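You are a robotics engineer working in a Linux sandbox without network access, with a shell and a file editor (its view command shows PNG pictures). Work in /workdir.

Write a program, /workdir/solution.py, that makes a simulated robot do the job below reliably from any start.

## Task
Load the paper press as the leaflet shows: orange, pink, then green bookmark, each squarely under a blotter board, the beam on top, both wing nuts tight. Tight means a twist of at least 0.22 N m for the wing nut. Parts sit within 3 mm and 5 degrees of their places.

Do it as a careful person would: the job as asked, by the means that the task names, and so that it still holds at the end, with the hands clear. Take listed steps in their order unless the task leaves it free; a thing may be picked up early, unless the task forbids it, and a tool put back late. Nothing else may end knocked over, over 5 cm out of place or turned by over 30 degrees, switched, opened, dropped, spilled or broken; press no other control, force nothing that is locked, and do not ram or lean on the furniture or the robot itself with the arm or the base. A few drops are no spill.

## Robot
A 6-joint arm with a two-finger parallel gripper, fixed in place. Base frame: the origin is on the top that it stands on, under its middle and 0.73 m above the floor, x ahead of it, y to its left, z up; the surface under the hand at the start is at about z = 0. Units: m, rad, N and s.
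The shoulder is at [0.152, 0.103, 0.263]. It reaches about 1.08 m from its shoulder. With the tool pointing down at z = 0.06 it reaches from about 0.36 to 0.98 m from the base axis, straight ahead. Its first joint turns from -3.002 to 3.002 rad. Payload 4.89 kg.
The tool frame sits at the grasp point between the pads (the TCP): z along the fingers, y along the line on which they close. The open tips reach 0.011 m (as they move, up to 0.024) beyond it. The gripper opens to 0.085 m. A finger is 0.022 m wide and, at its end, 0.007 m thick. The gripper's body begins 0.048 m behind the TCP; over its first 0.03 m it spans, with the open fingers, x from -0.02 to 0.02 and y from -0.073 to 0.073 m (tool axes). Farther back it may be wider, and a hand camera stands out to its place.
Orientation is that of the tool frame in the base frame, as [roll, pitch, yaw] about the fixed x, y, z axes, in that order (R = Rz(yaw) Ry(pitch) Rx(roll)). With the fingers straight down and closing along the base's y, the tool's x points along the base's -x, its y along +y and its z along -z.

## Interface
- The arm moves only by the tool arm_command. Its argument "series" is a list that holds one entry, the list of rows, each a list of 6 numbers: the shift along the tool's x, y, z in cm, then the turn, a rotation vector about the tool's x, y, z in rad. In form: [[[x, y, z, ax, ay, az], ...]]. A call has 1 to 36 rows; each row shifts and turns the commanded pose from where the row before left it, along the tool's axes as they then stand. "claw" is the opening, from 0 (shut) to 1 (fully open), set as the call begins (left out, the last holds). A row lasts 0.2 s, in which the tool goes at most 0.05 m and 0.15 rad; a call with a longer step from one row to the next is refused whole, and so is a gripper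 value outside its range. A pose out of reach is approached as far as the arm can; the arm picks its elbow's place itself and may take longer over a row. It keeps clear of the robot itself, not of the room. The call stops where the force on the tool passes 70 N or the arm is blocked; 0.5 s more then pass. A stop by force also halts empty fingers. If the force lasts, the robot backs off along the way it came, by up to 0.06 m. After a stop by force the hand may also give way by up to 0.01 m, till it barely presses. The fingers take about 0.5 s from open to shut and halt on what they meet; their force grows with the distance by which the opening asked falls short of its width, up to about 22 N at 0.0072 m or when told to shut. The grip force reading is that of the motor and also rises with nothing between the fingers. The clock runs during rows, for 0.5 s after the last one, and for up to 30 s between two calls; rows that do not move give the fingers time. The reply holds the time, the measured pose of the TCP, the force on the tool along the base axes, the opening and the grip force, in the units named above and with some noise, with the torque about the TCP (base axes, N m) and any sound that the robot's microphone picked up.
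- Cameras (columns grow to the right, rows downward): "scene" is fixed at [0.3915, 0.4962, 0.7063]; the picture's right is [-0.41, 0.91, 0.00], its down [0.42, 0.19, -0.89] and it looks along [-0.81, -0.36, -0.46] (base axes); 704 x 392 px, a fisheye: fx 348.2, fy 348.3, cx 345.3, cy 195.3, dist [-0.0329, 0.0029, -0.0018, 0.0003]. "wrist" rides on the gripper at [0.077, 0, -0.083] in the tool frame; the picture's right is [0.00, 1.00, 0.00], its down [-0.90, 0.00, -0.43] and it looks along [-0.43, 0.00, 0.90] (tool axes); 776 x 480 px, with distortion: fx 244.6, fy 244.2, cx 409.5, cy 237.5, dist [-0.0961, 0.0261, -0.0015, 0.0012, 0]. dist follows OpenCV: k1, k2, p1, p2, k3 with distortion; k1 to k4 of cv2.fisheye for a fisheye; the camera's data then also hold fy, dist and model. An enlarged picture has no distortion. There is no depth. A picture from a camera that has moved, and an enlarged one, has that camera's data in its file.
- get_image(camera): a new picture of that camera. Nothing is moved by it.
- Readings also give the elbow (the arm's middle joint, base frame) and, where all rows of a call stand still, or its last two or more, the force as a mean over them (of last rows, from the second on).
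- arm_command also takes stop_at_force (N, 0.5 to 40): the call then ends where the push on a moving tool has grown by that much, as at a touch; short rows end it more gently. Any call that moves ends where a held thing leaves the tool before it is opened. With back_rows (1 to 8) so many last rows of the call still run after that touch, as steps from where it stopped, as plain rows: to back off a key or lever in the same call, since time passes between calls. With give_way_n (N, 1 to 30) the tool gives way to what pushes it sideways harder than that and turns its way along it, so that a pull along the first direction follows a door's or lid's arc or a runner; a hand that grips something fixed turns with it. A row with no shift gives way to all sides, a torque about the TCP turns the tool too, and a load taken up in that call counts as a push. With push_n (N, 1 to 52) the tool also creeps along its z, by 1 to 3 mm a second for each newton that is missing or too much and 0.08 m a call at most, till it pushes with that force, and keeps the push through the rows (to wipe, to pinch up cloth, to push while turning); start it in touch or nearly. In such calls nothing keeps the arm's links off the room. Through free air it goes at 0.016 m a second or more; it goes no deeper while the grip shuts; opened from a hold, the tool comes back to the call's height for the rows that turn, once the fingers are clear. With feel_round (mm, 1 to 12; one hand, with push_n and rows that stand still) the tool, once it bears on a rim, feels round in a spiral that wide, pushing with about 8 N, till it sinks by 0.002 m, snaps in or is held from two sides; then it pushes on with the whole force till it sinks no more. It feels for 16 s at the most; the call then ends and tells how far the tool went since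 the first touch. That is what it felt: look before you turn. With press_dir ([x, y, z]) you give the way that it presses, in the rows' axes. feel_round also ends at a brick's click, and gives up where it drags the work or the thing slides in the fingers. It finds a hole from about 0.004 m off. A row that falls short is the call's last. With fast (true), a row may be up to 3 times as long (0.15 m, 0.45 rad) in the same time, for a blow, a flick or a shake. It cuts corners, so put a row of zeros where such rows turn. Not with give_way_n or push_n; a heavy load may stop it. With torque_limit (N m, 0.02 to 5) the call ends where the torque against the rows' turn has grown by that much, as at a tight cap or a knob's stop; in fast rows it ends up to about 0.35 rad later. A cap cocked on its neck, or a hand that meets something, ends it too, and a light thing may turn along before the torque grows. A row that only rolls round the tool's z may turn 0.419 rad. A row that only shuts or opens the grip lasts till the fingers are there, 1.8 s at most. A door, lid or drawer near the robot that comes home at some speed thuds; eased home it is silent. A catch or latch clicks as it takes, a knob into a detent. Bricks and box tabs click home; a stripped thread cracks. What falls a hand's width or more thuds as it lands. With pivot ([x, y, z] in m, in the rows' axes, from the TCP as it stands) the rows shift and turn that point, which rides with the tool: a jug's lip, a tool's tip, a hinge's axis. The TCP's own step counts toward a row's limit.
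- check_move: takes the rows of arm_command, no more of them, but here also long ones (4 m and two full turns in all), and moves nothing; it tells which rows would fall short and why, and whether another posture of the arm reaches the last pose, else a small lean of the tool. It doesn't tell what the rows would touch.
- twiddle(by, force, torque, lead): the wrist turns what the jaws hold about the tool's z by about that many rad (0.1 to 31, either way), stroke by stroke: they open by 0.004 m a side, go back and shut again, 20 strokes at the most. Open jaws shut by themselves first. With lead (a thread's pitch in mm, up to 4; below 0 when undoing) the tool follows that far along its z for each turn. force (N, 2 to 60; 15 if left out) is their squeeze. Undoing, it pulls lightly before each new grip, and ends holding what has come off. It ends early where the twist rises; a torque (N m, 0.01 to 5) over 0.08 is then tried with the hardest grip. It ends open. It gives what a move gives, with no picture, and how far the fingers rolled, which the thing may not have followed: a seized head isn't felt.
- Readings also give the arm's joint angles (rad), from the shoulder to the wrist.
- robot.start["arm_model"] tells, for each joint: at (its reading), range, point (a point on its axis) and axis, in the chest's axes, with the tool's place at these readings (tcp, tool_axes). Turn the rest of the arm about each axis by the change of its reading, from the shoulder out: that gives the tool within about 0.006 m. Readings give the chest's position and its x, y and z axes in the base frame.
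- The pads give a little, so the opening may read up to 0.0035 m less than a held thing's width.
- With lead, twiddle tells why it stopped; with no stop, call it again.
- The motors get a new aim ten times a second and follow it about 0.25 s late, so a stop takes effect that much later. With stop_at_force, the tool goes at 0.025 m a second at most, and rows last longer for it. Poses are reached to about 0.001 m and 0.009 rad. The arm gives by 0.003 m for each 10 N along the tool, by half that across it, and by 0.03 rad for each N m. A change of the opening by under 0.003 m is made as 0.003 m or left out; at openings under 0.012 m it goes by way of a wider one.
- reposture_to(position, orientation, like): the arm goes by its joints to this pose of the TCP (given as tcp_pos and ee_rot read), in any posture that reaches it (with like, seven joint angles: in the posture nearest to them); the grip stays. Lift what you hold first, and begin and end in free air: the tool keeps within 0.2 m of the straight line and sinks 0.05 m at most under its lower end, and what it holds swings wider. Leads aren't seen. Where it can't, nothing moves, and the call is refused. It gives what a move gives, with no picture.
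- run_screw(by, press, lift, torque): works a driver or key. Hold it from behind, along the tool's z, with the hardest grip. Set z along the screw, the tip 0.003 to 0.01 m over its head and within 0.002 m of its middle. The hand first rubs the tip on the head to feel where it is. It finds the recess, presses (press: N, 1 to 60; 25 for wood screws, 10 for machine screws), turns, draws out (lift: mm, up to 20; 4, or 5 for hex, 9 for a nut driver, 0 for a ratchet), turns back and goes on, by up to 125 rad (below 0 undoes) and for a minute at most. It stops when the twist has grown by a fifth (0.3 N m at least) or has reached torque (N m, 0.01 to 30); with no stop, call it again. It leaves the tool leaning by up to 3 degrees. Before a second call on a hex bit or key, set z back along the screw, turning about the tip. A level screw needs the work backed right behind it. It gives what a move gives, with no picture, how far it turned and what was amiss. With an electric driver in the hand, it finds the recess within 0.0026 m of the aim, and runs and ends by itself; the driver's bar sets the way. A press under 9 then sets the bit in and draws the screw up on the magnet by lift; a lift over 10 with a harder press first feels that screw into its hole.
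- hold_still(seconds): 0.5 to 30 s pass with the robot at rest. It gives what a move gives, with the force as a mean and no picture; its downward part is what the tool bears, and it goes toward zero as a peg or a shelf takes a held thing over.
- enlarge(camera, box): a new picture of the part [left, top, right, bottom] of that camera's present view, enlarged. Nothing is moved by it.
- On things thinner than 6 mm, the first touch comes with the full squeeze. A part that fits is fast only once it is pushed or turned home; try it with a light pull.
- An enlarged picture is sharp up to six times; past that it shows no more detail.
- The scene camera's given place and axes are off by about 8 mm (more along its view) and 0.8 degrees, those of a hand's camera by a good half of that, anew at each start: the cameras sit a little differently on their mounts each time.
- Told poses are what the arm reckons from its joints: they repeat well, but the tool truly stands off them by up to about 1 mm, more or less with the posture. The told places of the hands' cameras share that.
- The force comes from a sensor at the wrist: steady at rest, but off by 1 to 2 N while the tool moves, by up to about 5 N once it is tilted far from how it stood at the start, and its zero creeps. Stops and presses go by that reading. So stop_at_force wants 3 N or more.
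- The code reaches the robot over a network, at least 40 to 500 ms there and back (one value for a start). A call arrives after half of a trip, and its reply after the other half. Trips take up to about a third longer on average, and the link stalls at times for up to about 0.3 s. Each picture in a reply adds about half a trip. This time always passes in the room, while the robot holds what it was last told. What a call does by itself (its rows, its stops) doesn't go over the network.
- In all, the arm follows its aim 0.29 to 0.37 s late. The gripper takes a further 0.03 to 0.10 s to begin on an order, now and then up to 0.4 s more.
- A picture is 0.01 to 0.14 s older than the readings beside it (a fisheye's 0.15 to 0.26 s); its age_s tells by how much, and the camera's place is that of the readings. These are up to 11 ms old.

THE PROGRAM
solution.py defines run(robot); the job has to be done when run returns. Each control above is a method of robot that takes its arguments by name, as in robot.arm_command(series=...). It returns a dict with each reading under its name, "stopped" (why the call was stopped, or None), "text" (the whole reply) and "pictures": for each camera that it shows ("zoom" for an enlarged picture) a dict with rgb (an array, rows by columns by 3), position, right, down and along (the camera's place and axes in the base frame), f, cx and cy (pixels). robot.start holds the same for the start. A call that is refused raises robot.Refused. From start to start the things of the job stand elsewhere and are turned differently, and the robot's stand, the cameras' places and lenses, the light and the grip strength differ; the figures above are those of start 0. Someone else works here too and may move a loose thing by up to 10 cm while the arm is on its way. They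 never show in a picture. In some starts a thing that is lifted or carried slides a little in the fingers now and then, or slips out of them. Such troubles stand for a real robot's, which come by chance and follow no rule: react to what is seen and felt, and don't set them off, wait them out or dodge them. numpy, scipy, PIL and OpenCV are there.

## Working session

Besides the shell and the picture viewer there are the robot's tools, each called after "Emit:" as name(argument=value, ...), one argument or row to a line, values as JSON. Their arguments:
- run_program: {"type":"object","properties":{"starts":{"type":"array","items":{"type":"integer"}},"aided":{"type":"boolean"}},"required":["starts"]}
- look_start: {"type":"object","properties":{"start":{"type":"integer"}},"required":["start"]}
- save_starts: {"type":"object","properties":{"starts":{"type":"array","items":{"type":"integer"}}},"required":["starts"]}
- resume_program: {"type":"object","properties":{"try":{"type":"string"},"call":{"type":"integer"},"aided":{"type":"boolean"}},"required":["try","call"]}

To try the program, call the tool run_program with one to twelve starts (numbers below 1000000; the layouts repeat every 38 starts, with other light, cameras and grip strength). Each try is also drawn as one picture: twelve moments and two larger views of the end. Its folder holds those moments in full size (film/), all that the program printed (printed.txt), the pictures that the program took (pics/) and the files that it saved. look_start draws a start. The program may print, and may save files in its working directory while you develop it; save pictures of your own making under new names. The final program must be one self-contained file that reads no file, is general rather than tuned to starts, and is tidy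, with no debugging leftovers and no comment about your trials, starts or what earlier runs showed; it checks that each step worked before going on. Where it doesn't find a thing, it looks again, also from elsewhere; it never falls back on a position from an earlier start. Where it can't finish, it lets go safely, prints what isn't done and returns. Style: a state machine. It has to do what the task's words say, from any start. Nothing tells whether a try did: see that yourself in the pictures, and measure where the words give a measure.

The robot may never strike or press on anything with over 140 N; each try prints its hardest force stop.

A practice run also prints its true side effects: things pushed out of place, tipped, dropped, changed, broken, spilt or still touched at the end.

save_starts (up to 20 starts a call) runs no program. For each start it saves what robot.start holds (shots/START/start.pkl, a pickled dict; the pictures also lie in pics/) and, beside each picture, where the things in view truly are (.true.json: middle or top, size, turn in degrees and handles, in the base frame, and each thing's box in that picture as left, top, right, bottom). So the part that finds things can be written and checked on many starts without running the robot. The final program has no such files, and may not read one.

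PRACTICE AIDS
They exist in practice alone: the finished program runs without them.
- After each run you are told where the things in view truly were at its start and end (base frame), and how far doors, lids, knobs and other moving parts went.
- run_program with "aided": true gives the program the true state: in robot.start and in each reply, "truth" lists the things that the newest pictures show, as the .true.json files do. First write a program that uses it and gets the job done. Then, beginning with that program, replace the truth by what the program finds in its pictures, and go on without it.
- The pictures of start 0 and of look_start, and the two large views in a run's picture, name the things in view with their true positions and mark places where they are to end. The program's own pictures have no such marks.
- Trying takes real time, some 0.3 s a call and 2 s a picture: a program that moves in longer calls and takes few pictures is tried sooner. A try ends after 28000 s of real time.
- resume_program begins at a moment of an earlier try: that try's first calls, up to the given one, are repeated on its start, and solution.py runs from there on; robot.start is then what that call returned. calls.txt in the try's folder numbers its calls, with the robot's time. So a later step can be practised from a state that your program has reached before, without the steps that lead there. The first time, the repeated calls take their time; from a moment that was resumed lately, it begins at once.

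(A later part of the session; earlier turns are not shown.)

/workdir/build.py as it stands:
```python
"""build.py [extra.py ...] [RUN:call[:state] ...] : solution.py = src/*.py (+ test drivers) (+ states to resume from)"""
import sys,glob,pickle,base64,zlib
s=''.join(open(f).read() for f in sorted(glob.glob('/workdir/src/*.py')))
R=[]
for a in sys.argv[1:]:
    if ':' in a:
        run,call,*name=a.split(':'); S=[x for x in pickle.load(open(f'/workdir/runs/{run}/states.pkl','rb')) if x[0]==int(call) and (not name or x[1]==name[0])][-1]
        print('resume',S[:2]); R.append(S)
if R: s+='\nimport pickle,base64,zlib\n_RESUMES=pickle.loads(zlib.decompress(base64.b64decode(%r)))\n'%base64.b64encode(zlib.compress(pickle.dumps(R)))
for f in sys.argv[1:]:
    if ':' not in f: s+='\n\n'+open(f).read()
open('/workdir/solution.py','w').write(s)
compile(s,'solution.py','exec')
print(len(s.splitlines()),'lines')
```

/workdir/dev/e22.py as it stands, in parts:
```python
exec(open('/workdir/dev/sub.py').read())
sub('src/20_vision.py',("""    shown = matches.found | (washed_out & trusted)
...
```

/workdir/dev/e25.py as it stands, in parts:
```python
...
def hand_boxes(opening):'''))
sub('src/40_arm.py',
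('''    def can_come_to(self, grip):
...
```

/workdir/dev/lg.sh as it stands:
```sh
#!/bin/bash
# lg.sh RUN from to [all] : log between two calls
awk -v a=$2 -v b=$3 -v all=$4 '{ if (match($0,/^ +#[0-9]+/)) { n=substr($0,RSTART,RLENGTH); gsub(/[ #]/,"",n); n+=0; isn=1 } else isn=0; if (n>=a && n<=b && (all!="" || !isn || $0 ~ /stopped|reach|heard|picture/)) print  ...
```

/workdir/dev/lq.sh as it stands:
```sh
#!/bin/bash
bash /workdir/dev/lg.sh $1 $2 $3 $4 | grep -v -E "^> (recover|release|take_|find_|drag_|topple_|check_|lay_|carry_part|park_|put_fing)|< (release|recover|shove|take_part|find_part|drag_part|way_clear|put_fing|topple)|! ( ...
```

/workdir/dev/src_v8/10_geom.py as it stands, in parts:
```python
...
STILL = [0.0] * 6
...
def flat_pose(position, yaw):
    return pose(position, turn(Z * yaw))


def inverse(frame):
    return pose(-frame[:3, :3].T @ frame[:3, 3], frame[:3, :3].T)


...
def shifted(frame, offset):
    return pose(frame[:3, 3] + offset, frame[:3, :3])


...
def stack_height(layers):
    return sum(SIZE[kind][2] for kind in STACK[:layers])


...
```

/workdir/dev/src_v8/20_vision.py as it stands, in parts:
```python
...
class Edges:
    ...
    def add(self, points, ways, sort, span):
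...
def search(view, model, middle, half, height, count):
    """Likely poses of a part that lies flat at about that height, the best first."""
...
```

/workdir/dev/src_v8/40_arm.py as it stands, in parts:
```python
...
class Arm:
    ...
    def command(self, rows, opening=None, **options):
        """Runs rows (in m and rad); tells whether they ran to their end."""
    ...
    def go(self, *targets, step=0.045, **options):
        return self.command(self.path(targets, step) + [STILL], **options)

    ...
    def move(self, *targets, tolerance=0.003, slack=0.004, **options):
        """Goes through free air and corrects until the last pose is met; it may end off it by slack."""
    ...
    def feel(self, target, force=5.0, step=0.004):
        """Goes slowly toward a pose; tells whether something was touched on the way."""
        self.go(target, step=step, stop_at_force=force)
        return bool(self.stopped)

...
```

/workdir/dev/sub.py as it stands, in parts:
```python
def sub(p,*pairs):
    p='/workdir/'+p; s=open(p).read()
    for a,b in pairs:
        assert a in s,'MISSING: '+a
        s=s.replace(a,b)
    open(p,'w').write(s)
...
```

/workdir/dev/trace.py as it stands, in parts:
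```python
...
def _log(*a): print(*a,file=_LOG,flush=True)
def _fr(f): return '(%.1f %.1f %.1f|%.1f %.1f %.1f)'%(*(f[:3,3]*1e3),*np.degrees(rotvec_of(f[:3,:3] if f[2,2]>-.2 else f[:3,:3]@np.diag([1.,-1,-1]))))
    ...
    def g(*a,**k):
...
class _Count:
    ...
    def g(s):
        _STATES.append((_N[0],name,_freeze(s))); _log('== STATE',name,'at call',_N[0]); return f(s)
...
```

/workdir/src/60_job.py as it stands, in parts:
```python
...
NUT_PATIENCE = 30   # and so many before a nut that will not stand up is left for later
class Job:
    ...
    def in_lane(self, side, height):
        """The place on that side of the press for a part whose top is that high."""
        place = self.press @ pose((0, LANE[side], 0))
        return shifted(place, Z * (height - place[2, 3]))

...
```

```bash
cd /workdir && bash dev/lq.sh 076_start342 0 900 | cut -c1-190 | head -40; echo ------; bash dev/lq.sh 075_start342 0 900 | cut -c1-190 | head -24
```

```text
== STATE take_part at call 493
== STATE drag_part at call 493
> shove (146.7 -546.7 31.9|0.0 0.0 47.9) [ 159. -570.   21.] 0
 unreachable (159.3 -569.9 36.4|0.0 0.0 137.9) would fall short: row 1, 2, 3, 4, 5, 6 (row 1: joint 6 at its end (1 is at the shoulder); short by 0.00
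 unreachable (159.3 -578.0 35.0|9.3 -24.1 136.1) would fall short: row 1, 2, 3, 4, 5, 6, 7 (row 1: joint 6 at its end (1 is at the shoulder); short by
 unreachable (159.3 -582.1 32.9|14.5 -37.7 133.6) would fall short: row 1, 2, 3, 4, 5, 6, 7, 8 (row 1: joint 6 at its end (1 is at the shoulder); shor
 unreachable (159.3 -563.1 35.3|-7.9 20.6 136.6) would fall short: row 1, 2, 3, 4, 5, 6, 7 (row 1: joint 6 at its end (1 is at the shoulder); short by
 ! put_fingertips SETBACK the green bookmark is out of reach
== STATE find_part at call 499
> inspect green (181.7 -545.2 31.9|-8.0 -23.6 44.5)
 < inspect None  (2.5s)
> inspect green (218.5 -289.3 21.2|0.0 0.0 102.0)
 < inspect (217.4 -287.8 17.5|0.0 0.0 102.0)  (0.2s)
== STATE take_part at call 510
 < measure_held 0.0007 (0.6 -0.3 16.0|-0.0 -0.2 0.0) (0.1s)
== STATE carry_part at call 517
> carry (140.5 -551.1 67.5|0.0 0.0 92.6)
 < carry None  (0.0s)
 < is_outlined False  (0.0s)
 < press_is_unchanged False  (0.1s)
== STATE put_back at call 520
> put_back
> carry (216.9 -287.9 37.7|-0.1 0.1 102.1)
 #522 t801.7 (153.1 -348.4 83.8|0.3 0.4 94.8) w44.4 g0.1 F[ 1.8 -0.3  0.2] Tz0.020 q6 -0.20 stopped in row 7: the held thing left the tool
 ! put_back SETBACK the held part slipped out of the fingers
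== STATE find_part at call 524
> inspect green (152.6 -347.8 12.0|0.0 0.0 94.8)
 < inspect (134.1 -391.1 1.6|0.0 0.0 92.9)  (3.7s)
== STATE take_part at call 533
 #537 t821.3 (135.1 -402.7 21.6|22.9 -22.0 90.6) w60.5 g0.1 F[1.8 0.6 1.4] Tz0.150 q6 -0.13 stopped in row 6: FORCE
 < measure_held 0.0016 (0.0 -0.2 25.5|-0.1 -27.3 0.1) (0.1s)
== STATE carry_part at call 540
> carry (140.5 -551.1 67.5|0.0 0.0 92.6)
 < carry None  (0.0s)
 < measure_held 0.0004 (0.0 -0.3 25.5|-0.0 -27.5 -0.1) (0.1s)
 < carry_part lay_part  (0.1s)
== STATE lay_part at call 543
> align 0.0080 [0 0 0] (252.2 -557.9 90.2|22.2 -21.1 90.5)
 ! align SETBACK the hand met something on its way
 ! lay_part SETBACK the hand met something on its way
------
== STATE carry_part at call 453
> carry (140.4 -551.0 67.5|0.0 0.0 92.6)
 unreachable (143.4 -613.8 88.8|23.8 -22.6 91.1) would fall short: row 5 (row 5: the arm would meet the robot's body; short by 0.013 m and 0.332 rad; 
== STATE find_part at call 458
> inspect green (148.8 -546.7 12.0|0.0 0.0 -83.5)
 < inspect None  (2.5s)
> inspect green (218.3 -289.1 21.1|0.0 0.0 101.9)
 < inspect (217.3 -287.9 17.7|0.0 0.0 102.0)  (0.2s)
== STATE take_part at call 470
 < measure_held 0.0004 (-0.2 -0.4 16.4|-0.0 0.1 -0.1) (0.1s)
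== STATE carry_part at call 477
> carry (140.4 -551.0 67.5|0.0 0.0 92.6)
 < carry None  (0.0s)
 < is_outlined False  (0.0s)
 < press_is_unchanged False  (0.1s)
== STATE put_back at call 480
> put_back
> carry (216.9 -287.6 37.5|-0.0 0.0 101.9)
 < carry None  (0.0s)
 #483 t731.4 (217.1 -288.0 33.5|0.1 0.1 102.0) w50.0 g15.2 F[0.6 1.1 4.7] Tz0.050 q6 -0.13 stopped in row 7: FORCE
 < put_back review_stack  (0.0s)
== STATE review_stack at call 485
> review_stack
> search_press
```

```bash
cd /workdir && python - <<'E'
exec(open('/workdir/dev/sub.py').read())
sub('src/40_arm.py',("self.go(target, step=step, stop_at_force=force)","self.go(target, step=step, stop_at_force=min(force, 40))"))
E
cat dev/x_drop2.py; sed -n 1,200p dev/trace.py | head -90
```

```text
# dev: let each flat part fall once early in its carry; stop when stacked
PATIENCE=60
_rng=[]; _dropped=set(); _armed=[]
_choose=Job.choose
def _choose2(s):
    if s.press is not None and s.stacked: print('STACKED'); return None
    return _choose(s)
_choose2.__name__='choose'; Job.choose=_choose2
_carry=Job.carry
def _carry2(s,goal):
    if not _rng: _rng.append(np.random.default_rng(int(abs(s.press[:3,3]).sum()*1e7)))
    if s.layers not in _dropped: _armed.append(s); _dropped.add(s.layers)
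    try: return _carry(s,goal)
    finally: _armed.clear()
Job.carry=_carry2
_cmd=Arm.command
def _cmd2(a,rows,opening=None,**o):
    if _armed and len(rows)>3 and 'stop_at_force' not in o:
        s=_armed.pop(); k=int(_rng[0].integers(1,max(2,int(.7*len(rows))+1))); f=_rng[0].uniform()
        _cmd(a,list(rows[:k])+[np.array(rows[k])*f])
        _log('DROP %d %s row %d/%d'%(s.layers,s.kind,k,len(rows)),_fr(a.load))
        return _cmd(a,[np.array(rows[k])*.3,STILL],a.opening+.012)
    return _cmd(a,rows,opening,**o)
Arm.command=_cmd2
# ---- dev tracing (not part of the final program)
import pickle as _pk, time as _t, traceback as _tb
_LOG=open('log.txt','w'); _SHOTS=[]
np.set_printoptions(precision=2,suppress=True,linewidth=200)
def _log(*a): print(*a,file=_LOG,flush=True)
def _fr(f): return '(%.1f %.1f %.1f|%.1f %.1f %.1f)'%(*(f[:3,3]*1e3),*np.degrees(rotvec_of(f[:3,:3] if f[2,2]>-.2 else f[:3,:3]@np.diag([1.,-1,-1]))))
def _sh(v):
    if isinstance(v,np.ndarray) and v.shape==(4,4): return _fr(v)
    if isinstance(v,(float,np.floating)): return '%.4f'%v
    if isinstance(v,(list,tuple)): return '['+' '.join(_sh(x) for x in v[:6])+']'
    if isinstance(v,Fit): return 'Fit%s s%.2f seen%.2f %s'%(_fr(v.frame),v.score,v.seen,v.sides)
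    if isinstance(v,np.ndarray) and v.shape==(3,): return str(np.round(v*1e3))
    if callable(v): return getattr(v,'__name__','fn')
    return str(v)[:60] if isinstance(v,(str,int,bool,np.ndarray,np.bool_,type(None))) else type(v).__name__
_note=Arm.note; _N=[0,0.]
def _note2(s,r):
    _note(s,r); _N[1]=r['time_s']
    extra=[l for l in r['text'].split('\n') if l.split(':')[0] not in ('time_s','tcp_pos','ee_rot','ft_force','wrist_torque','gripper_width','grip_force','joint angles','elbow','chest position','chest axes',"joints allow a turn about the tool's z of")]
    _log('      #%d t%.1f %s w%.1f g%.1f F%s Tz%.3f q6 %.2f %s'%(_N[0],r['time_s'],_fr(s.tool),s.opening*1e3,s.squeeze,s.force,s.torque[2],s.roll,' / '.join(extra)))
Arm.note=_note2
_vo=Arm.view_of
def _vo2(s,r):
    v=_vo(s,r); p=r['pictures'].get('zoom') or r['pictures']['wrist']; v.index=len(_SHOTS)
    _SHOTS.append(dict(pic={**p,'rgb':cv2.imencode('.png',np.asarray(p['rgb']))[1]},tool=s.tool.copy(),w=s.opening,mount=s.camera.mount.copy(),cast=s.camera.cast.copy(),offset=s.camera.offset.copy(),truth=r.get('truth'),call=_N[0]))
    _log('      #%d picture %d'%(_N[0],v.index)); return v
Arm.view_of=_vo2
def _wrap(owner,name):
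    f=getattr(owner,name) if not isinstance(owner,dict) else owner[name]
    def g(*a,**k):
        if not isinstance(owner,dict) and name not in _QUIET: _log('>',name,*[_sh(x) for x in a[1:]])
        t0=_t.process_time()
        try: r=f(*a,**k)
        except Setback as e: _log('  !',name,'SETBACK',e); raise
        except Exception: _log(_tb.format_exc()); raise
        x=''
        if name=='measure_held': x=_fr(a[0].arm.held)
        if name=='take_nut' and a[0].grip is not None: g_=a[0].grip; x='tips %s stands %s span %.4f %s'%(g_.by_tips,g_.stands_it,g_.span,_fr(g_.tool))
        if name=='turn_nut': x=_fr(a[0].threaded[a[1]])
        if name=='check_press': x=_fr(a[0].press)
        _log('  <',name,_sh(r),x,'(%.1fs)'%(_t.process_time()-t0)); return r
    g.__name__=name
    if isinstance(owner,dict): owner[name]=g
    else: setattr(owner,name,g)
_QUIET=('way_clear','measure_held','check_press','press_is_unchanged','is_seated','is_outlined','brass_seen')
for _n,_f in list(vars(Job).items()):
    if callable(_f) and not _n.startswith('_') and _n not in ('seat','press_points','sightings','is_loose','grips_for','hover','overview','obstacles','stud','over_stud','press_boxes','fit_press','is_untried','is_wanted','choose','parking_poses','let_go','side_of','floor_at','forget_nut','brass_in','nut_views','in_lane','seated_tool','meets_two','drag_merit','leading_spot'): _wrap(Job,_n)
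for _n in ('find_parts','calibrate','find_nut','fit_nut','brass_spots'): _wrap(globals(),_n)
class _Count:
    def __init__(s,r): s._r=r; s.start=r.start; s.Refused=r.Refused
    def __getattr__(s,n):
        def f(**k): _N[0]+=1; return getattr(s._r,n)(**k)
        return f
def _freeze(o):
    if isinstance(o,(Job,Arm,Camera,View,NutGrip)):
        d={k:_freeze(v) for k,v in vars(o).items() if k not in ('robot','overviews','rgb','hidden') and not (k=='camera' and isinstance(o,View)) and not callable(v)}
        return ('OBJ',type(o).__name__,d)
    return copy.deepcopy(o)
def _thaw(o):
    if isinstance(o,tuple) and len(o)==3 and isinstance(o[0],str) and o[0]=='OBJ':
        x=object.__new__(globals()[o[1]]); x.__dict__.update({k:_thaw(v) for k,v in o[2].items()}); return x
    return o
_STATES=[]; _RESUMES=globals().get('_RESUMES'); _RESUME=None; _JOB=[]
_init=Job.__init__
def _init2(s,robot):
    global _RESUME
    _JOB.append(s)
    if _RESUMES is None: return _init(s,robot)
    _st=robot.start; _p=np.array(_st['tcp_pos']) if 'tcp_pos' in _st else None
    if _p is None: _p=np.array(robot.hold_still(seconds=0.5)['tcp_pos'])
    _RESUME=min(_RESUMES,key=lambda S:np.linalg.norm(_thaw(S[2]).arm.tool[:3,3]-_p))
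    class _NoArm:
        def __init__(s,r): pass
    A=globals()['Arm']; globals()['Arm']=_NoArm; _init(s,robot); globals()['Arm']=A
    s.__dict__.update(_thaw(_RESUME[2]).__dict__); a=s.arm; a.robot=robot; a.first_view.camera=a.camera; a.first_view.rgb=np.zeros((480,776,3)); _N[0]=_RESUME[0]
    first=getattr(s,_RESUME[1])
    def once():
        del s.choose; return first
    s.choose=once
Job.__init__=_init2
def _state(name):
    f=getattr(Job,name)
    def g(s):
        _STATES.append((_N[0],name,_freeze(s))); _log('== STATE',name,'at call',_N[0]); return f(s)
    g.__name__=name; setattr(Job,name,g)
for _n in list(vars(Job)):
    if _n.split('_')[0] in ('find','take','lay','park','start','finish','recover','drag','carry_part','review','screw','tighten','put','slide','topple','draw','recount') and _n not in ('put_fingertips','drag_merit') or _n in ('check_layer','carry_part','check_nuts'): _state(_n)
_run=run
def run(robot):
    try: _run(_Count(robot))
    except Exception: _log(_tb.format_exc()); print(_tb.format_exc()[-500:])
```

```bash
cd /workdir && cat > dev/x_lean.py <<'E'
# dev: let the first parts fall across the base's edge; the third is retaken from the table end for end
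PATIENCE=45; NUT_PATIENCE=0
_rng=[]; _done=set()
_choose=Job.choose
def _choose2(s):
    if s.press is not None and s.layers>=3: print('THREE LAYERS'); return None
    return _choose(s)
_choose2.__name__='choose'; Job.choose=_choose2
_lay=Job.lay_part
def _lay2(s):
    if s.layers in _done: return _lay(s)
    _done.add(s.layers); a=s.arm
    if not _rng: _rng.append(np.random.default_rng(int(abs(s.press[:3,3]).sum()*1e7)))
    r=_rng[0]
    if s.layers==2:
        goal=s.in_lane(1,0.012); a.move(goal@inverse(a.held),slack=.03)
    else:
        th=r.choice([-1,1])*r.uniform(.5,1.2)
        goal=s.press@flat_pose((r.uniform(-.02,.02),r.uniform(.06,.075),stack_height(s.layers+1)+.006),th)
        if s.layers==1: goal=s.press@flat_pose((r.uniform(-.01,.01),r.uniform(.075,.09),stack_height(s.layers+1)+.006),th)
        up=shifted(goal,.07*Z)@inverse(a.held)
        a.move(shifted(a.tool,.06*Z),up,slack=.03); a.feel(goal@inverse(a.held),4,.01)
    _log('DROP',s.kind,_fr(a.load)); a.command([STILL]*3,a.opening+.012)
_lay2.__name__='lay_part'; Job.lay_part=_lay2
_gf=Job.grips_for
def _gf2(s,kind):
    G=list(_gf(s,kind))
    if s.layers==2 and 2 in _done: G.sort(key=lambda g:g[:3,0]@s.press[:3,0]>0)
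    return G
Job.grips_for=_gf2
E
python build.py dev/trace.py dev/x_lean.py
```

```text
2198 lines
```

Emit:
run_program(
  starts=[342,343,345,347,349,351],
  aided=true,
)

```text
start 342: the program ran to its end; ended at 274 s after 179 calls; force stops 0; side effects: none; picture: runs/077_start342/film.png
truly, at the start (base frame, m): press base middle [0.252, -0.547, 0.046], turned -87.0 degrees; orange bookmark middle [0.302, -0.27, 0.017], turned -78.0 degrees; blotter board middle [0.208, -0.827, 0.02], turned -88.0 degrees; pink bookmark middle [0.383, -0.253, 0.017], turned -78.0 degrees; blotter board middle [0.29, -0.824, 0.02], turned -88.0 degrees; green bookmark middle [0.222, -0.288, 0.017], turned -78.0 degrees; blotter board middle [0.372, -0.821, 0.02], turned -88.0 degrees; press beam middle [0.416, -0.512, 0.017], turned -85.0 degrees; wing nut middle [0.352, -0.667, 0.009], turned -85.0 degrees; wing nut middle [0.09, -0.628, 0.009], turned -162.0 degrees; beam rest middle [0.387, -0.514, 0.008], turned -85.0 degrees; blotter rest middle [0.29, -0.824, 0.008], turned -88.0 degrees; press leaflet middle [0.57, -0.558, 0.133], turned -91.0 degrees; bookmark rest middle [0.302, -0.27, 0.008], turned -78.0 degrees
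truly, at the end (base frame, m): press base middle [0.252, -0.547, 0.046], turned -87.0 degrees; blotter board middle [0.252, -0.547, 0.036], turned -87.0 degrees; pink bookmark middle [0.251, -0.547, 0.041], turned 93.0 degrees; blotter board middle [0.29, -0.824, 0.02], turned -88.0 degrees; green bookmark middle [0.222, -0.288, 0.017], turned -78.0 degrees; blotter board middle [0.372, -0.821, 0.02], turned -88.0 degrees; press beam middle [0.416, -0.512, 0.017], turned -85.0 degrees; wing nut middle [0.352, -0.667, 0.009], turned -85.0 degrees; wing nut middle [0.093, -0.627, 0.009], turned -163.0 degrees; beam rest middle [0.387, -0.514, 0.008], turned -85.0 degrees; blotter rest middle [0.29, -0.824, 0.008], turned -88.0 degrees; press leaflet middle [0.57, -0.558, 0.133], turned -91.0 degrees; bookmark rest middle [0.302, -0.27, 0.008], turned -78.0 degrees
Setback: the held part slipped out of the fingers
Setback: the held part slipped out of the fingers
Setback: the held part slipped out of the fingers
Setback: the held part slipped out of the fingers
THREE LAYERS

start 343: the program ran to its end; ended at 279 s after 179 calls; force stops 0; side effects: none; picture: runs/077_start343/film.png
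truly, at the start (base frame, m): press base middle [0.242, -0.544, 0.046], turned -92.0 degrees; orange bookmark middle [0.317, -0.272, 0.017], turned -94.0 degrees; blotter board middle [0.228, -0.818, 0.02], turned -87.0 degrees; pink bookmark middle [0.399, -0.277, 0.017], turned -94.0 degrees; blotter board middle [0.31, -0.814, 0.02], turned -87.0 degrees; green bookmark middle [0.235, -0.266, 0.017], turned -94.0 degrees; blotter board middle [0.392, -0.81, 0.02], turned -87.0 degrees; press beam middle [0.415, -0.53, 0.017], turned -90.0 degrees; wing nut middle [0.145, -0.603, 0.009], turned -23.0 degrees; wing nut middle [0.117, -0.386, 0.009], turned -23.0 degrees; press leaflet middle [0.556, -0.534, 0.133], turned -89.0 degrees; beam rest middle [0.385, -0.53, 0.008], turned -90.0 degrees; bookmark rest middle [0.317, -0.272, 0.008], turned -94.0 degrees; blotter rest middle [0.31, -0.814, 0.008], turned -87.0 degrees
truly, at the end (base frame, m): press base middle [0.242, -0.544, 0.046], turned -92.0 degrees; blotter board middle [0.242, -0.544, 0.036], turned -92.0 degrees; pink bookmark middle [0.242, -0.543, 0.041], turned -92.0 degrees; blotter board middle [0.31, -0.814, 0.02], turned -87.0 degrees; green bookmark middle [0.235, -0.266, 0.017], turned -94.0 degrees; blotter board middle [0.392, -0.81, 0.02], turned -87.0 degrees; press beam middle [0.415, -0.53, 0.017], turned -90.0 degrees; wing nut middle [0.148, -0.604, 0.009], turned -22.0 degrees; wing nut middle [0.117, -0.386, 0.009], turned -23.0 degrees; beam rest middle [0.385, -0.53, 0.008], turned -90.0 degrees; blotter rest middle [0.31, -0.814, 0.008], turned -87.0 degrees; press leaflet middle [0.556, -0.534, 0.133], turned -89.0 degrees; bookmark rest middle [0.317, -0.272, 0.008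], turned -94.0 degrees
Setback: the held part slipped out of the fingers
Setback: the held part slipped out of the fingers
Setback: the held part slipped out of the fingers
THREE LAYERS

start 345: the program ran to its end; ended at 256 s after 169 calls; force stops 0; side effects: none; picture: runs/077_start345/film.png
truly, at the start (base frame, m): press base middle [0.246, -0.53, 0.046], turned -87.0 degrees; orange bookmark middle [0.296, -0.27, 0.017], turned -77.0 degrees; blotter board middle [0.227, -0.846, 0.02], turned -79.0 degrees; pink bookmark middle [0.376, -0.251, 0.017], turned -77.0 degrees; blotter board middle [0.308, -0.831, 0.02], turned -79.0 degrees; green bookmark middle [0.216, -0.289, 0.017], turned -77.0 degrees; blotter board middle [0.388, -0.816, 0.02], turned -79.0 degrees; press beam middle [0.415, -0.53, 0.017], turned -90.0 degrees; wing nut middle [0.351, -0.439, 0.017], turned 69.0 degrees; wing nut middle [0.131, -0.556, 0.009], turned 4.0 degrees
truly, at the end (base frame, m): press base middle [0.246, -0.53, 0.046], turned -87.0 degrees; blotter board middle [0.246, -0.53, 0.036], turned -87.0 degrees; pink bookmark middle [0.246, -0.529, 0.041], turned 93.0 degrees; blotter board middle [0.308, -0.831, 0.02], turned -79.0 degrees; blotter board middle [0.388, -0.816, 0.02], turned -79.0 degrees; press beam middle [0.415, -0.53, 0.017], turned -90.0 degrees; wing nut middle [0.351, -0.439, 0.017], turned 69.0 degrees; wing nut middle [0.134, -0.555, 0.009], turned 4.0 degrees; beam rest middle [0.385, -0.53, 0.008], turned -90.0 degrees; press leaflet middle [0.565, -0.509, 0.133], turned -91.0 degrees; blotter rest middle [0.308, -0.831, 0.008], turned -79.0 degrees
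Setback: the held part slipped out of the fingers
Setback: the held part slipped out of the fingers
Setback: the hand met something on its way
THREE LAYERS

start 347: the program ran to its end; ended at 293 s after 202 calls; force stops 0; side effects: none; picture: runs/077_start347/film.png
truly, at the start (base frame, m): press base middle [0.245, -0.53, 0.046], turned -90.0 degrees; orange bookmark middle [0.292, -0.274, 0.017], turned -87.0 degrees; blotter board middle [0.223, -0.803, 0.02], turned -82.0 degrees; pink bookmark middle [0.374, -0.27, 0.017], turned -87.0 degrees; blotter board middle [0.304, -0.792, 0.02], turned -82.0 degrees; green bookmark middle [0.21, -0.277, 0.017], turned -87.0 degrees; blotter board middle [0.386, -0.782, 0.02], turned -82.0 degrees; press beam middle [0.415, -0.53, 0.017], turned -90.0 degrees; wing nut middle [0.316, -0.472, 0.009], turned -81.0 degrees; wing nut middle [0.158, -0.496, 0.009], turned 18.0 degrees; bookmark rest middle [0.292, -0.274, 0.008], turned -87.0 degrees; beam rest middle [0.385, -0.53, 0.008], turned -90.0 degrees; press leaflet middle [0.568, -0.54, 0.133], turned -88.0 degrees
truly, at the end (base frame, m): press base middle [0.245, -0.53, 0.046], turned -90.0 degrees; blotter board middle [0.246, -0.531, 0.036], turned -90.0 degrees; pink bookmark middle [0.246, -0.53, 0.041], turned 90.0 degrees; blotter board middle [0.304, -0.793, 0.02], turned -82.0 degrees; green bookmark middle [0.21, -0.277, 0.017], turned -87.0 degrees; blotter board middle [0.386, -0.782, 0.02], turned -82.0 degrees; press beam middle [0.415, -0.53, 0.017], turned -90.0 degrees; wing nut middle [0.316, -0.472, 0.009], turned -81.0 degrees; wing nut middle [0.153, -0.494, 0.009], turned 19.0 degrees; beam rest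 middle [0.385, -0.53, 0.008], turned -90.0 degrees; blotter rest middle [0.304, -0.793, 0.008], turned -82.0 degrees; bookmark rest middle [0.292, -0.274, 0.008], turned -87.0 degrees; press leaflet middle [0.568, -0.54, 0.133], turned -88.0 degrees
Setback: the held part slipped out of the fingers
Setback: the held part slipped out of the fingers
Setback: the held part slipped out of the fingers
Setback: the fingers came down on something at the pink bookmark
THREE LAYERS

start 349: the program ran to its end; ended at 282 s after 184 calls; force stops 0; side effects: none; picture: runs/077_start349/film.png
truly, at the start (base frame, m): press base middle [0.245, -0.53, 0.046], turned -90.0 degrees; orange bookmark middle [0.32, -0.274, 0.017], turned -90.0 degrees; blotter board middle [0.238, -0.819, 0.02], turned -94.0 degrees; pink bookmark middle [0.402, -0.274, 0.017], turned -90.0 degrees; blotter board middle [0.32, -0.824, 0.02], turned -94.0 degrees; green bookmark middle [0.238, -0.274, 0.017], turned -90.0 degrees; blotter board middle [0.401, -0.83, 0.02], turned -94.0 degrees; press beam middle [0.415, -0.53, 0.017], turned -90.0 degrees; wing nut middle [0.118, -0.581, 0.009], turned 132.0 degrees; wing nut middle [0.038, -0.641, 0.009], turned 144.0 degrees; press leaflet middle [0.562, -0.53, 0.133], turned -89.0 degrees; beam rest middle [0.385, -0.53, 0.008], turned -90.0 degrees; bookmark rest middle [0.32, -0.274, 0.008], turned -90.0 degrees
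truly, at the end (base frame, m): press base middle [0.245, -0.53, 0.046], turned -90.0 degrees; blotter board middle [0.246, -0.53, 0.036], turned -90.0 degrees; pink bookmark middle [0.246, -0.529, 0.041], turned -90.0 degrees; blotter board middle [0.32, -0.824, 0.02], turned -94.0 degrees; green bookmark middle [0.238, -0.274, 0.017], turned -90.0 degrees; blotter board middle [0.401, -0.83, 0.02], turned -94.0 degrees; press beam middle [0.415, -0.53, 0.017], turned -90.0 degrees; wing nut middle [0.124, -0.573, 0.008], turned 127.0 degrees; wing nut middle [0.038, -0.641, 0.009], turned 144.0 degrees; beam rest middle [0.385, -0.53, 0.008], turned -90.0 degrees; press leaflet middle [0.562, -0.53, 0.133], turned -89.0 degrees; bookmark rest middle [0.32, -0.274, 0.008], turned -90.0 degrees; blotter rest middle [0.32, -0.824, 0.008], turned -94.0 degrees
Setback: the held part slipped out of the fingers
Setback: the held part slipped out of the fingers
Setback: the held part slipped out of the fingers
THREE LAYERS

start 351: the program ran to its end; ended at 325 s after 209 calls; force stops 0; side effects: none; picture: runs/077_start351/film.png
truly, at the start (base frame, m): press base middle [0.245, -0.53, 0.046], turned -90.0 degrees; orange bookmark middle [0.289, -0.285, 0.017], turned -87.0 degrees; blotter board middle [0.238, -0.793, 0.02], turned -96.0 degrees; pink bookmark middle [0.371, -0.28, 0.017], turned -87.0 degrees; blotter board middle [0.319, -0.802, 0.02], turned -96.0 degrees; green bookmark middle [0.207, -0.289, 0.017], turned -87.0 degrees; blotter board middle [0.401, -0.811, 0.02], turned -96.0 degrees; press beam middle [0.417, -0.508, 0.017], turned -87.0 degrees; wing nut middle [0.137, -0.475, 0.009], turned -80.0 degrees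; wing nut middle [0.325, -0.525, 0.009], turned 121.0 degrees
truly, at the end (base frame, m): press base middle [0.245, -0.53, 0.046], turned -90.0 degrees; blotter board middle [0.245, -0.53, 0.036], turned -90.0 degrees; pink bookmark middle [0.246, -0.53, 0.041], turned -90.0 degrees; blotter board middle [0.319, -0.802, 0.02], turned -96.0 degrees; green bookmark middle [0.207, -0.289, 0.017], turned -87.0 degrees; blotter board middle [0.401, -0.811, 0.02], turned -96.0 degrees; press beam middle [0.417, -0.508, 0.017], turned -87.0 degrees; wing nut middle [0.139, -0.478, 0.009], turned -77.0 degrees; wing nut middle [0.325, -0.525, 0.009], turned 121.0 degrees; beam rest middle [0.387, -0.51, 0.008], turned -87.0 degrees; blotter rest middle [0.319, -0.802, 0.008], turned -96.0 degrees; bookmark rest middle [0.289, -0.285, 0.008], turned -87.0 degrees; press leaflet middle [0.565, -0.518, 0.133], turned -91.0 degrees
Setback: the held part slipped out of the fingers
Setback: the held part slipped out of the fingers
Setback: the held part slipped out of the fingers
Setback: the held part slipped out of the fingers
THREE LAYERS
```

```bash
cd /workdir && for s in 342 343 345 347 349 351; do echo "-- $s"; grep -E "^DROP|STATE (drag|topple|put_back|slide)|unreachable|< inspect" runs/077_start$s/log.txt | cut -c1-110 | awk '/DROP/{p=1} p' | head -14; done
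```

```text
-- 342
DROP orange (189.4 -540.7 37.8|-0.0 0.1 154.2)
  < inspect (189.4 -539.8 26.4|-24.2 -6.8 152.3)  (0.4s)
  < inspect (207.3 -827.0 23.2|0.0 0.0 92.0)  (0.1s)
DROP board (168.0 -553.8 45.1|0.1 0.3 59.1)
  < inspect (167.2 -553.9 32.7|-3.0 -4.9 59.2)  (0.8s)
  < inspect (382.1 -253.0 17.7|0.0 0.0 102.0)  (0.1s)
  < inspect (125.0 -400.2 1.7|0.0 0.0 90.2)  (1.8s)
DROP pink (140.6 -551.2 12.0|-0.2 0.2 92.5)
  < inspect (140.6 -551.4 1.6|0.0 0.0 92.6)  (0.1s)
-- 343
DROP orange (179.8 -532.0 37.2|0.2 0.1 20.5)
  < inspect (179.6 -531.7 25.6|-3.5 -17.3 20.6)  (0.5s)
  < inspect (227.6 -817.5 22.5|0.0 0.0 92.7)  (0.1s)
DROP board (152.4 -532.5 45.6|-0.2 -0.1 135.2)
  < inspect (150.6 -532.4 27.8|-14.6 -5.7 133.7)  (9.2s)
  < inspect (398.8 -277.1 17.7|0.0 0.0 86.1)  (0.1s)
DROP pink (131.0 -539.9 12.7|-0.5 0.2 87.6)
  < inspect (132.9 -539.5 11.3|-5.9 4.6 88.5)  (0.3s)
-- 345
DROP orange (173.8 -532.3 37.5|-0.2 0.1 44.4)
  < inspect (173.8 -532.3 27.1|-3.0 -9.4 44.3)  (0.4s)
  < inspect (227.1 -845.2 23.4|0.0 0.0 100.6)  (0.1s)
DROP board (159.8 -530.1 45.9|0.2 -0.0 149.3)
  < inspect (156.0 -526.4 28.8|-14.8 -3.7 148.8)  (10.0s)
  < inspect (375.8 -250.0 17.6|0.0 0.0 103.5)  (0.1s)
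== STATE put_back at call 139
  < inspect (376.8 -250.4 18.0|0.0 0.0 103.5)  (0.1s)
-- 347
DROP board (164.9 -525.7 45.2|-0.2 0.5 131.3)
  < inspect (163.9 -525.9 28.8|-15.8 -7.6 129.2)  (10.8s)
  < inspect (373.8 -269.8 18.0|0.0 0.0 92.5)  (0.1s)
DROP pink (134.8 -529.7 12.9|-0.1 -0.3 89.9)
  < inspect (113.6 -526.3 2.0|0.0 0.0 104.5)  (2.0s)
  < inspect (113.6 -526.4 1.5|0.0 0.0 104.5)  (0.1s)
   unreachable (135.0 -516.0 79.1|23.0 -22.9 88.0) would fall short: row 3, 4, 5, 6, 7, 8, 9, 10 (row 3: the a
   unreachable (135.0 -516.0 127.8|23.0 -22.9 88.0) would fall short: row 3, 4, 5, 6, 7, 8, 9 (row 3: the arm 
-- 349
DROP orange (175.2 -512.2 38.5|0.2 0.1 56.1)
  < inspect (172.4 -511.5 22.5|-9.5 -17.2 56.6)  (0.5s)
== STATE drag_part at call 50
  < inspect (150.0 -505.8 2.1|0.0 0.0 70.1)  (4.3s)
  < inspect (236.2 -819.3 24.2|0.0 0.0 86.1)  (0.2s)
DROP board (156.6 -539.9 45.8|0.0 0.1 118.6)
  < inspect (154.7 -540.1 26.6|-15.2 -9.8 114.7)  (7.3s)
  < inspect (400.6 -274.5 18.3|0.0 0.0 89.9)  (0.1s)
DROP pink (132.9 -530.7 14.3|-0.0 -0.1 90.0)
  < inspect (133.2 -529.9 15.1|-8.2 7.6 89.7)  (0.3s)
   unreachable (133.2 -468.5 20.7|-30.1 -30.6 -86.4) would fall short: row 8, 9, 10, 11, 12 (row 8: the arm wo
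   unreachable (133.2 -465.4 19.1|-39.0 -39.4 -83.9) would fall short: row 7, 8, 9, 10, 11, 12, 13 (row 7: the
-- 351
DROP orange (173.0 -511.3 37.6|0.1 0.0 51.4)
  < inspect (172.1 -510.8 22.5|-7.6 -16.5 51.3)  (0.5s)
== STATE drag_part at call 50
  < inspect (154.5 -504.8 19.3|-1.2 -13.6 58.6)  (3.7s)
  < inspect (237.4 -793.0 23.5|0.0 0.0 83.7)  (0.1s)
DROP board (170.1 -533.9 45.4|0.2 0.2 145.1)
  < inspect (167.1 -535.3 30.7|-15.9 -5.4 144.2)  (7.6s)
  < inspect (166.6 -535.1 30.3|-15.8 -4.8 145.1)  (7.8s)
  < inspect (371.3 -280.3 17.8|0.0 0.0 93.2)  (0.1s)
DROP pink (134.0 -529.9 12.6|0.1 -0.3 90.1)
  < inspect (134.4 -530.1 12.3|6.3 -6.2 90.2)  (0.5s)
```

```bash
cd /workdir && cp -r src dev/src_v9 && python build.py && awk 'length>120{print FILENAME": "FNR}' solution.py; python -m pyflakes solution.py 2>&1 | head; python - <<'E'
import re,ast
s=open('/workdir/solution.py').read(); t=ast.parse(s)
names=set()
for n in ast.walk(t):
    if isinstance(n,(ast.FunctionDef,ast.ClassDef)): names.add(n.name)
    if isinstance(n,ast.Name) and isinstance(n.ctx,ast.Store): names.add(n.id)
    if isinstance(n,ast.Attribute) and isinstance(n.ctx,ast.Store): names.add(n.attr)
    if isinstance(n,ast.arg): names.add(n.arg)
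print([n for n in names if len(re.findall(r'\b'+n+r'\b',s))<2])
print([l for l in s.splitlines() if re.search(r'truth|open\(|pickle|debug|trial|start \d|imwrite',l)])
E
grep -n "print(" solution.py; cat src/20_vision.py | head -250
```

```text
2067 lines
python3.13: No module named pyflakes
[]
[]
2020:        print("The press is loaded and both wing nuts are tight.")
2050:        print("Not done:", ", ".join(undone + ["tighten the wing nuts"]))
2062:            print("Setback:", setback)


# ---------------------------------------------------------------- pictures

class Camera:
    """What is learnt about the hand camera: its error on the mount, its colour cast,
    and the offset of its told places from the tool's readings."""

    def __init__(self):
        self.mount, self.cast, self.offset = np.zeros(6), np.zeros(3), np.zeros(3)
        self.terms, self.gaps = 0.2 * np.eye(5)[:2], np.zeros(2)

    def compare(self, position, tool):
        """Takes note of a told place; gives how far the tool has crept since its reading."""
        self.terms = np.vstack([self.terms, np.hstack([np.eye(3)[:, :2], tool[:3, :3]])])
        self.gaps = np.append(self.gaps, position - tool[:3, 3])
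        solution = np.linalg.lstsq(self.terms, self.gaps, rcond=None)[0]
        self.offset[:2] = solution[:2]
        return self.gaps[-3:] - self.terms[-3:] @ solution


class View:
    """One picture of the hand camera, with the tool's pose when it was taken."""

    def __init__(self, picture, camera, tool, opening):
        self.camera, self.tool = camera, tool
        self.rgb = np.asarray(picture["rgb"], np.float32)
        left, _, right = np.linalg.svd(np.array([picture[k] for k in ("right", "down", "along")]).T)
        self.told = pose(picture["position"], left @ right)
        self.focal = np.array([picture["f"], picture.get("fy", picture["f"])], float)
        self.centre = np.array([picture["cx"], picture["cy"]], float) - 0.5
        self.dist = picture.get("dist")
        self.hidden = np.zeros(self.rgb.shape[:2], np.uint8)
        for low, high in hand_boxes(opening)[:-1]:
            self.hide(apply(tool, box_corners(low, high)))

    @property
    def frame(self):
        return nudged(shifted(self.told, -self.camera.offset), self.camera.mount)

    def project(self, points):
        local = apply(inverse(self.frame), points)
        xy = np.clip(local[..., :2] / np.maximum(local[..., 2:], 1e-3), -4, 4)
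        if self.dist is not None:
            k1, k2, p1, p2, k3 = self.dist
            x, y = xy[..., 0], xy[..., 1]
            r2 = x * x + y * y
            gain = 1 + r2 * (k1 + r2 * (k2 + r2 * k3))
            xy = np.stack([x * gain + 2 * p1 * x * y + p2 * (r2 + 2 * x * x),
                           y * gain + p1 * (r2 + 2 * y * y) + 2 * p2 * x * y], -1)
        return xy * self.focal + self.centre

    def sample(self, image, pixels):
        grid = np.asarray(pixels, np.float32).reshape(len(pixels), -1, 2)
        values = cv2.remap(image, grid, None, cv2.INTER_LINEAR, borderMode=cv2.BORDER_REPLICATE)
        return values.reshape(pixels.shape[:-1] + image.shape[2:])

    def hide(self, points):
        """Marks what a convex body covers in the picture."""
        blends = np.linspace(0, 1, 5)[:, None, None, None]
        points = (points[:, None] * blends + points[None] * (1 - blends)).reshape(-1, 3)
        hull = cv2.convexHull(np.round(self.project(points)).astype(np.int32))
        cv2.fillConvexPoly(self.hidden, hull, 1)
        cv2.polylines(self.hidden, [hull], True, 1, 5)

    def sees(self, pixels, margin=3):
        height, width = self.hidden.shape
        inside = ((pixels >= margin) & (pixels <= (width - 1 - margin, height - 1 - margin))).all(-1)
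        index = np.clip(np.round(pixels), 0, (width - 1, height - 1)).astype(int)
        return inside & (self.hidden[index[..., 1], index[..., 0]] == 0)

    def colour(self, rgb):
        """Logarithmic colour without the camera's cast."""
        return np.log(rgb + 8) - self.camera.cast

    def levels(self, rgb):
        """Colour on a scale that ends at 255 where the picture is overexposed."""
        return rgb * 255 / np.clip(np.percentile(self.rgb[::4, ::4], 99.5, axis=(0, 1)), 238, 255)

    def from_above(self, middle, half, height, step):
        """The plane at that height, redrawn as a map: colours, what is seen, the points."""
        xs, ys = (np.arange(c - h, c + h, step) for c, h in zip(middle[:2], np.broadcast_to(half, 2)))
        points = np.stack([*np.meshgrid(xs, ys), np.full((len(ys), len(xs)), height)], -1)
        pixels = self.project(points)
        blur = 0.45 * step * self.focal[0] / max(self.frame[2, 3] - height, 0.05)
        smooth = cv2.GaussianBlur(self.rgb, (0, 0), max(blur, 0.5))
        return self.sample(smooth, pixels), self.sees(pixels), points


# ---------------------------------------------------------------- edge models

STEP, LINE = 0, 1
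GLARE = "glare"


class Edges:
    """Points on a flat part's edges, each with the way off the part's face, its sort
    (a step in colour or a printed line) and the side or hole that it belongs to."""

    def __init__(self):
        self.rows, self.groups = [], 0

    def add(self, points, ways, sort, span):
        for point, way in zip(points, ways):
            self.rows.append((*point, *way, sort, span, self.groups))
        self.groups += 1
        table = np.array(self.rows)
        self.points, self.ways = table[:, :3], table[:, 3:6]
        self.sort, self.span, self.group = table[:, 6], table[:, 7], table[:, 8].astype(int)
        return self

    def rectangle(self, length, width, sort=STEP):
        for way, along, reach, run, count in ((Y, X, width, length, 22), (X, Y, length, width, 10)):
            steps = np.linspace(-1, 1, count)[:, None] * (run / 2 - 0.005)
            for side in (-1, 1):
                self.add(side * way * reach / 2 + steps * along, [side * way] * count, sort, 1.8)
        return self

    def circles(self, x, y, z, radius, outward):
        rays = rays_at(np.arange(12) * np.pi / 6)
        for side in (-1, 1):
            self.add((side * x, y, z) + radius * rays, rays if outward else -rays, STEP, 0.4)
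        return self

    def seen_in(self, view, frame):
        """The points, their pixels, the normals there and the pixels for each mm."""
        world, ways = apply(frame, self.points), self.ways @ frame[:3, :3].T
        pixels = view.project(world)
        along = view.project(world + MM * np.cross(frame[:3, 2], ways)) - pixels
        across = view.project(world + MM * ways) - pixels
        normals = unit(along[:, ::-1] * (1, -1))
        scale = (across * normals).sum(1)
        return (self.points, pixels, normals * np.sign(scale)[:, None], np.abs(scale) + 1e-6,
                along * self.span[:, None], self.sort, self.group)


MODEL = {kind: Edges().rectangle(*SIZE[kind][:2]) for kind in SIZE}
MODEL["base"] = Edges().rectangle(*BASE_RIM).rectangle(*OUTLINE, LINE)
MODEL["board"].rectangle(*OUTLINE, LINE).circles(STUD_X, 0, 0, HOLE_R, False)
MODEL["beam"].circles(STUD_X, 0, 0, HOLE_R, False)
MODEL["outline"] = Edges().rectangle(*OUTLINE, LINE)


class PressEdges(Edges):
    """The base's rim, as far as a stack of that height leaves it in sight, and the tops of the studs."""

    def __init__(self, height):
        super().__init__()
        self.height = height
        self.rectangle(*BASE_RIM).circles(STUD_X, 0, STUD_TOP, 0.00305, True)

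    def seen_in(self, view, frame):
        eye = apply(inverse(frame), view.frame[:3, 3])
        hidden = np.zeros(len(self.points), bool)
        for z in np.linspace(0, self.height, 6):
            passing = self.points + (eye - self.points) * z / eye[2]
            hidden |= (np.abs(passing[:, :2]) < (0.117, 0.031 if z < 0.032 else 0.025)).all(1)
        hidden &= self.points[:, 2] == 0
        return tuple(column[~hidden] for column in super().seen_in(view, frame))

    @staticmethod
    def merit(fit):
        """The lesser of two shares that the picture bears out: of the long sides, of the ends and studs."""
        matches = fit.matches[0]
        agree, is_end = matches.agree(fit.frame, 0.8), matches.group >= 2
        return min(agree[part].sum() / max(matches.visible[part].sum(), 20) for part in (is_end, ~is_end))


class Matches:
    """Where the edges of a model are found in one picture, within reach (mm) of a pose."""

    def __init__(self, view, model, frame, reach):
        self.view = view
        self.points, pixels, self.normals, self.scale, along, self.sort, self.group = model.seen_in(view, frame)
        self.visible = view.sees(pixels)
        window = np.maximum(reach * self.scale, 1.5)
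        limit = np.ceil(window[self.visible].max(initial=2)) + 8
        steps = np.arange(-limit, limit + 0.1, 0.5)
        grid = (pixels[:, None, None] + steps[:, None, None] * self.normals[:, None, None]
                + np.linspace(-1, 1, 5)[:, None] * along[:, None, None])
        profile = view.sample(view.rgb, grid).mean(2)
        profile = cv2.GaussianBlur(profile, (9, 1), 1.5)
        light = profile.mean(2)
        slope = np.gradient(profile, axis=1) * 2
        change = np.sqrt(slope.mean(2) ** 2 + 5 * slope.var(2))
        side = int(np.clip(2.4 * np.median(self.scale), 4, 10))
        valley = np.minimum(np.roll(light, side, 1), np.roll(light, -side, 1)) - light
        is_line = (self.sort == LINE)[:, None]
        response = np.where(is_line, -light, change)
        strength = np.where(is_line, valley / 2, change)
        peak = (response >= np.roll(response, 1, 1)) & (response > np.roll(response, -1, 1))
        strength = np.where(peak & (np.abs(steps) <= window[:, None]), strength, 0)
        floor = 1.4 + 0.014 * light[:, len(steps) // 2]
        share = np.where(is_line, 0.8, 0.45)
        good = strength >= np.maximum(share * strength.max(1, keepdims=True), floor[:, None])
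        first = np.clip(good.argmax(1), 1, len(steps) - 2)
        a, b, c = (response[np.arange(len(first)), first + k] for k in (-1, 0, 1))
        offset = steps[first] + 0.25 * (a - c) / np.minimum(a - 2 * b + c, -1e-6)
        self.found = self.visible & good.any(1)
        self.targets = pixels + np.where(self.found, offset, 0)[:, None] * self.normals

    def errors(self, frame):
        """How far each edge point lies off its find, in pixels."""
        return ((self.view.project(apply(frame, self.points)) - self.targets) * self.normals).sum(1)

    def agree(self, frame, tolerance):
        return self.found & (np.abs(self.errors(frame)) < np.maximum(tolerance * self.scale, 0.9))


def robust_solve(errors_of, spreads, softness, rounds=4):
    """Parameters that make the errors small.  spreads tell how far each may stray from 0;
    errors well beyond softness count as outliers."""
    spreads = np.asarray(spreads, float)
    x, free = np.zeros(len(spreads)), np.flatnonzero(spreads)
    errors = errors_of(x)
    jacobian = np.stack([(errors_of(1e-5 * np.eye(len(x))[i]) - errors) / 1e-5 for i in free], 1)
    for _ in range(rounds):
        weights = 1 / (1 + (errors / softness) ** 2) ** 2
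        normal = jacobian.T @ (jacobian * weights[:, None]) + np.diag(spreads[free] ** -2.0)
        x[free] -= np.linalg.solve(normal, jacobian.T @ (weights * errors) + x[free] / spreads[free] ** 2)
        errors = errors_of(x)
    return x


LYING = (0.02, 0.02, 0, 0, 0, 0.2)              # slides and turns in its plane only
LEVEL = (0.02, 0.02, 0.01, 0, 0, 0.2)           # and may lie higher or lower
PITCHED = (0.02, 0.02, 0.01, 0, 0.1, 0.2)       # and with one end up
FREE = (0.02, 0.02, 0.01, 0.1, 0.1, 0.2)
HELD = (0.02, 0.005, 0.01, 0.005, 0.1, 0.05)    # the pads leave it little room to roll


class Fit:
    """A model laid on the pictures, with the share of its edges that they bear out."""

    def __init__(self, views, model, frame, freedom, reaches=(5, 3, 1.5, 1), tolerance=0.5):
        for reach in reaches:
            matches = [Matches(view, model, frame, reach) for view in views]
            softness = np.concatenate([np.maximum(0.5 * reach * m.scale, 0.7)[m.found] for m in matches])
            if len(softness) < 12:
                break
            frame = nudged(frame, robust_solve(
                lambda x: np.concatenate([m.errors(nudged(frame, x))[m.found] for m in matches]),
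                freedom, softness))
        self.frame = frame
        self.matches = [Matches(view, model, frame, 1.2) for view in views]
        visible = np.concatenate([m.visible for m in self.matches])
        agree = np.concatenate([m.agree(frame, tolerance) for m in self.matches])
        group = np.concatenate([m.group for m in self.matches])
        self.seen = visible.mean() if len(visible) else 0.0
        plain = np.concatenate([m.sort == STEP for m in self.matches])      # a board's back has no print
```

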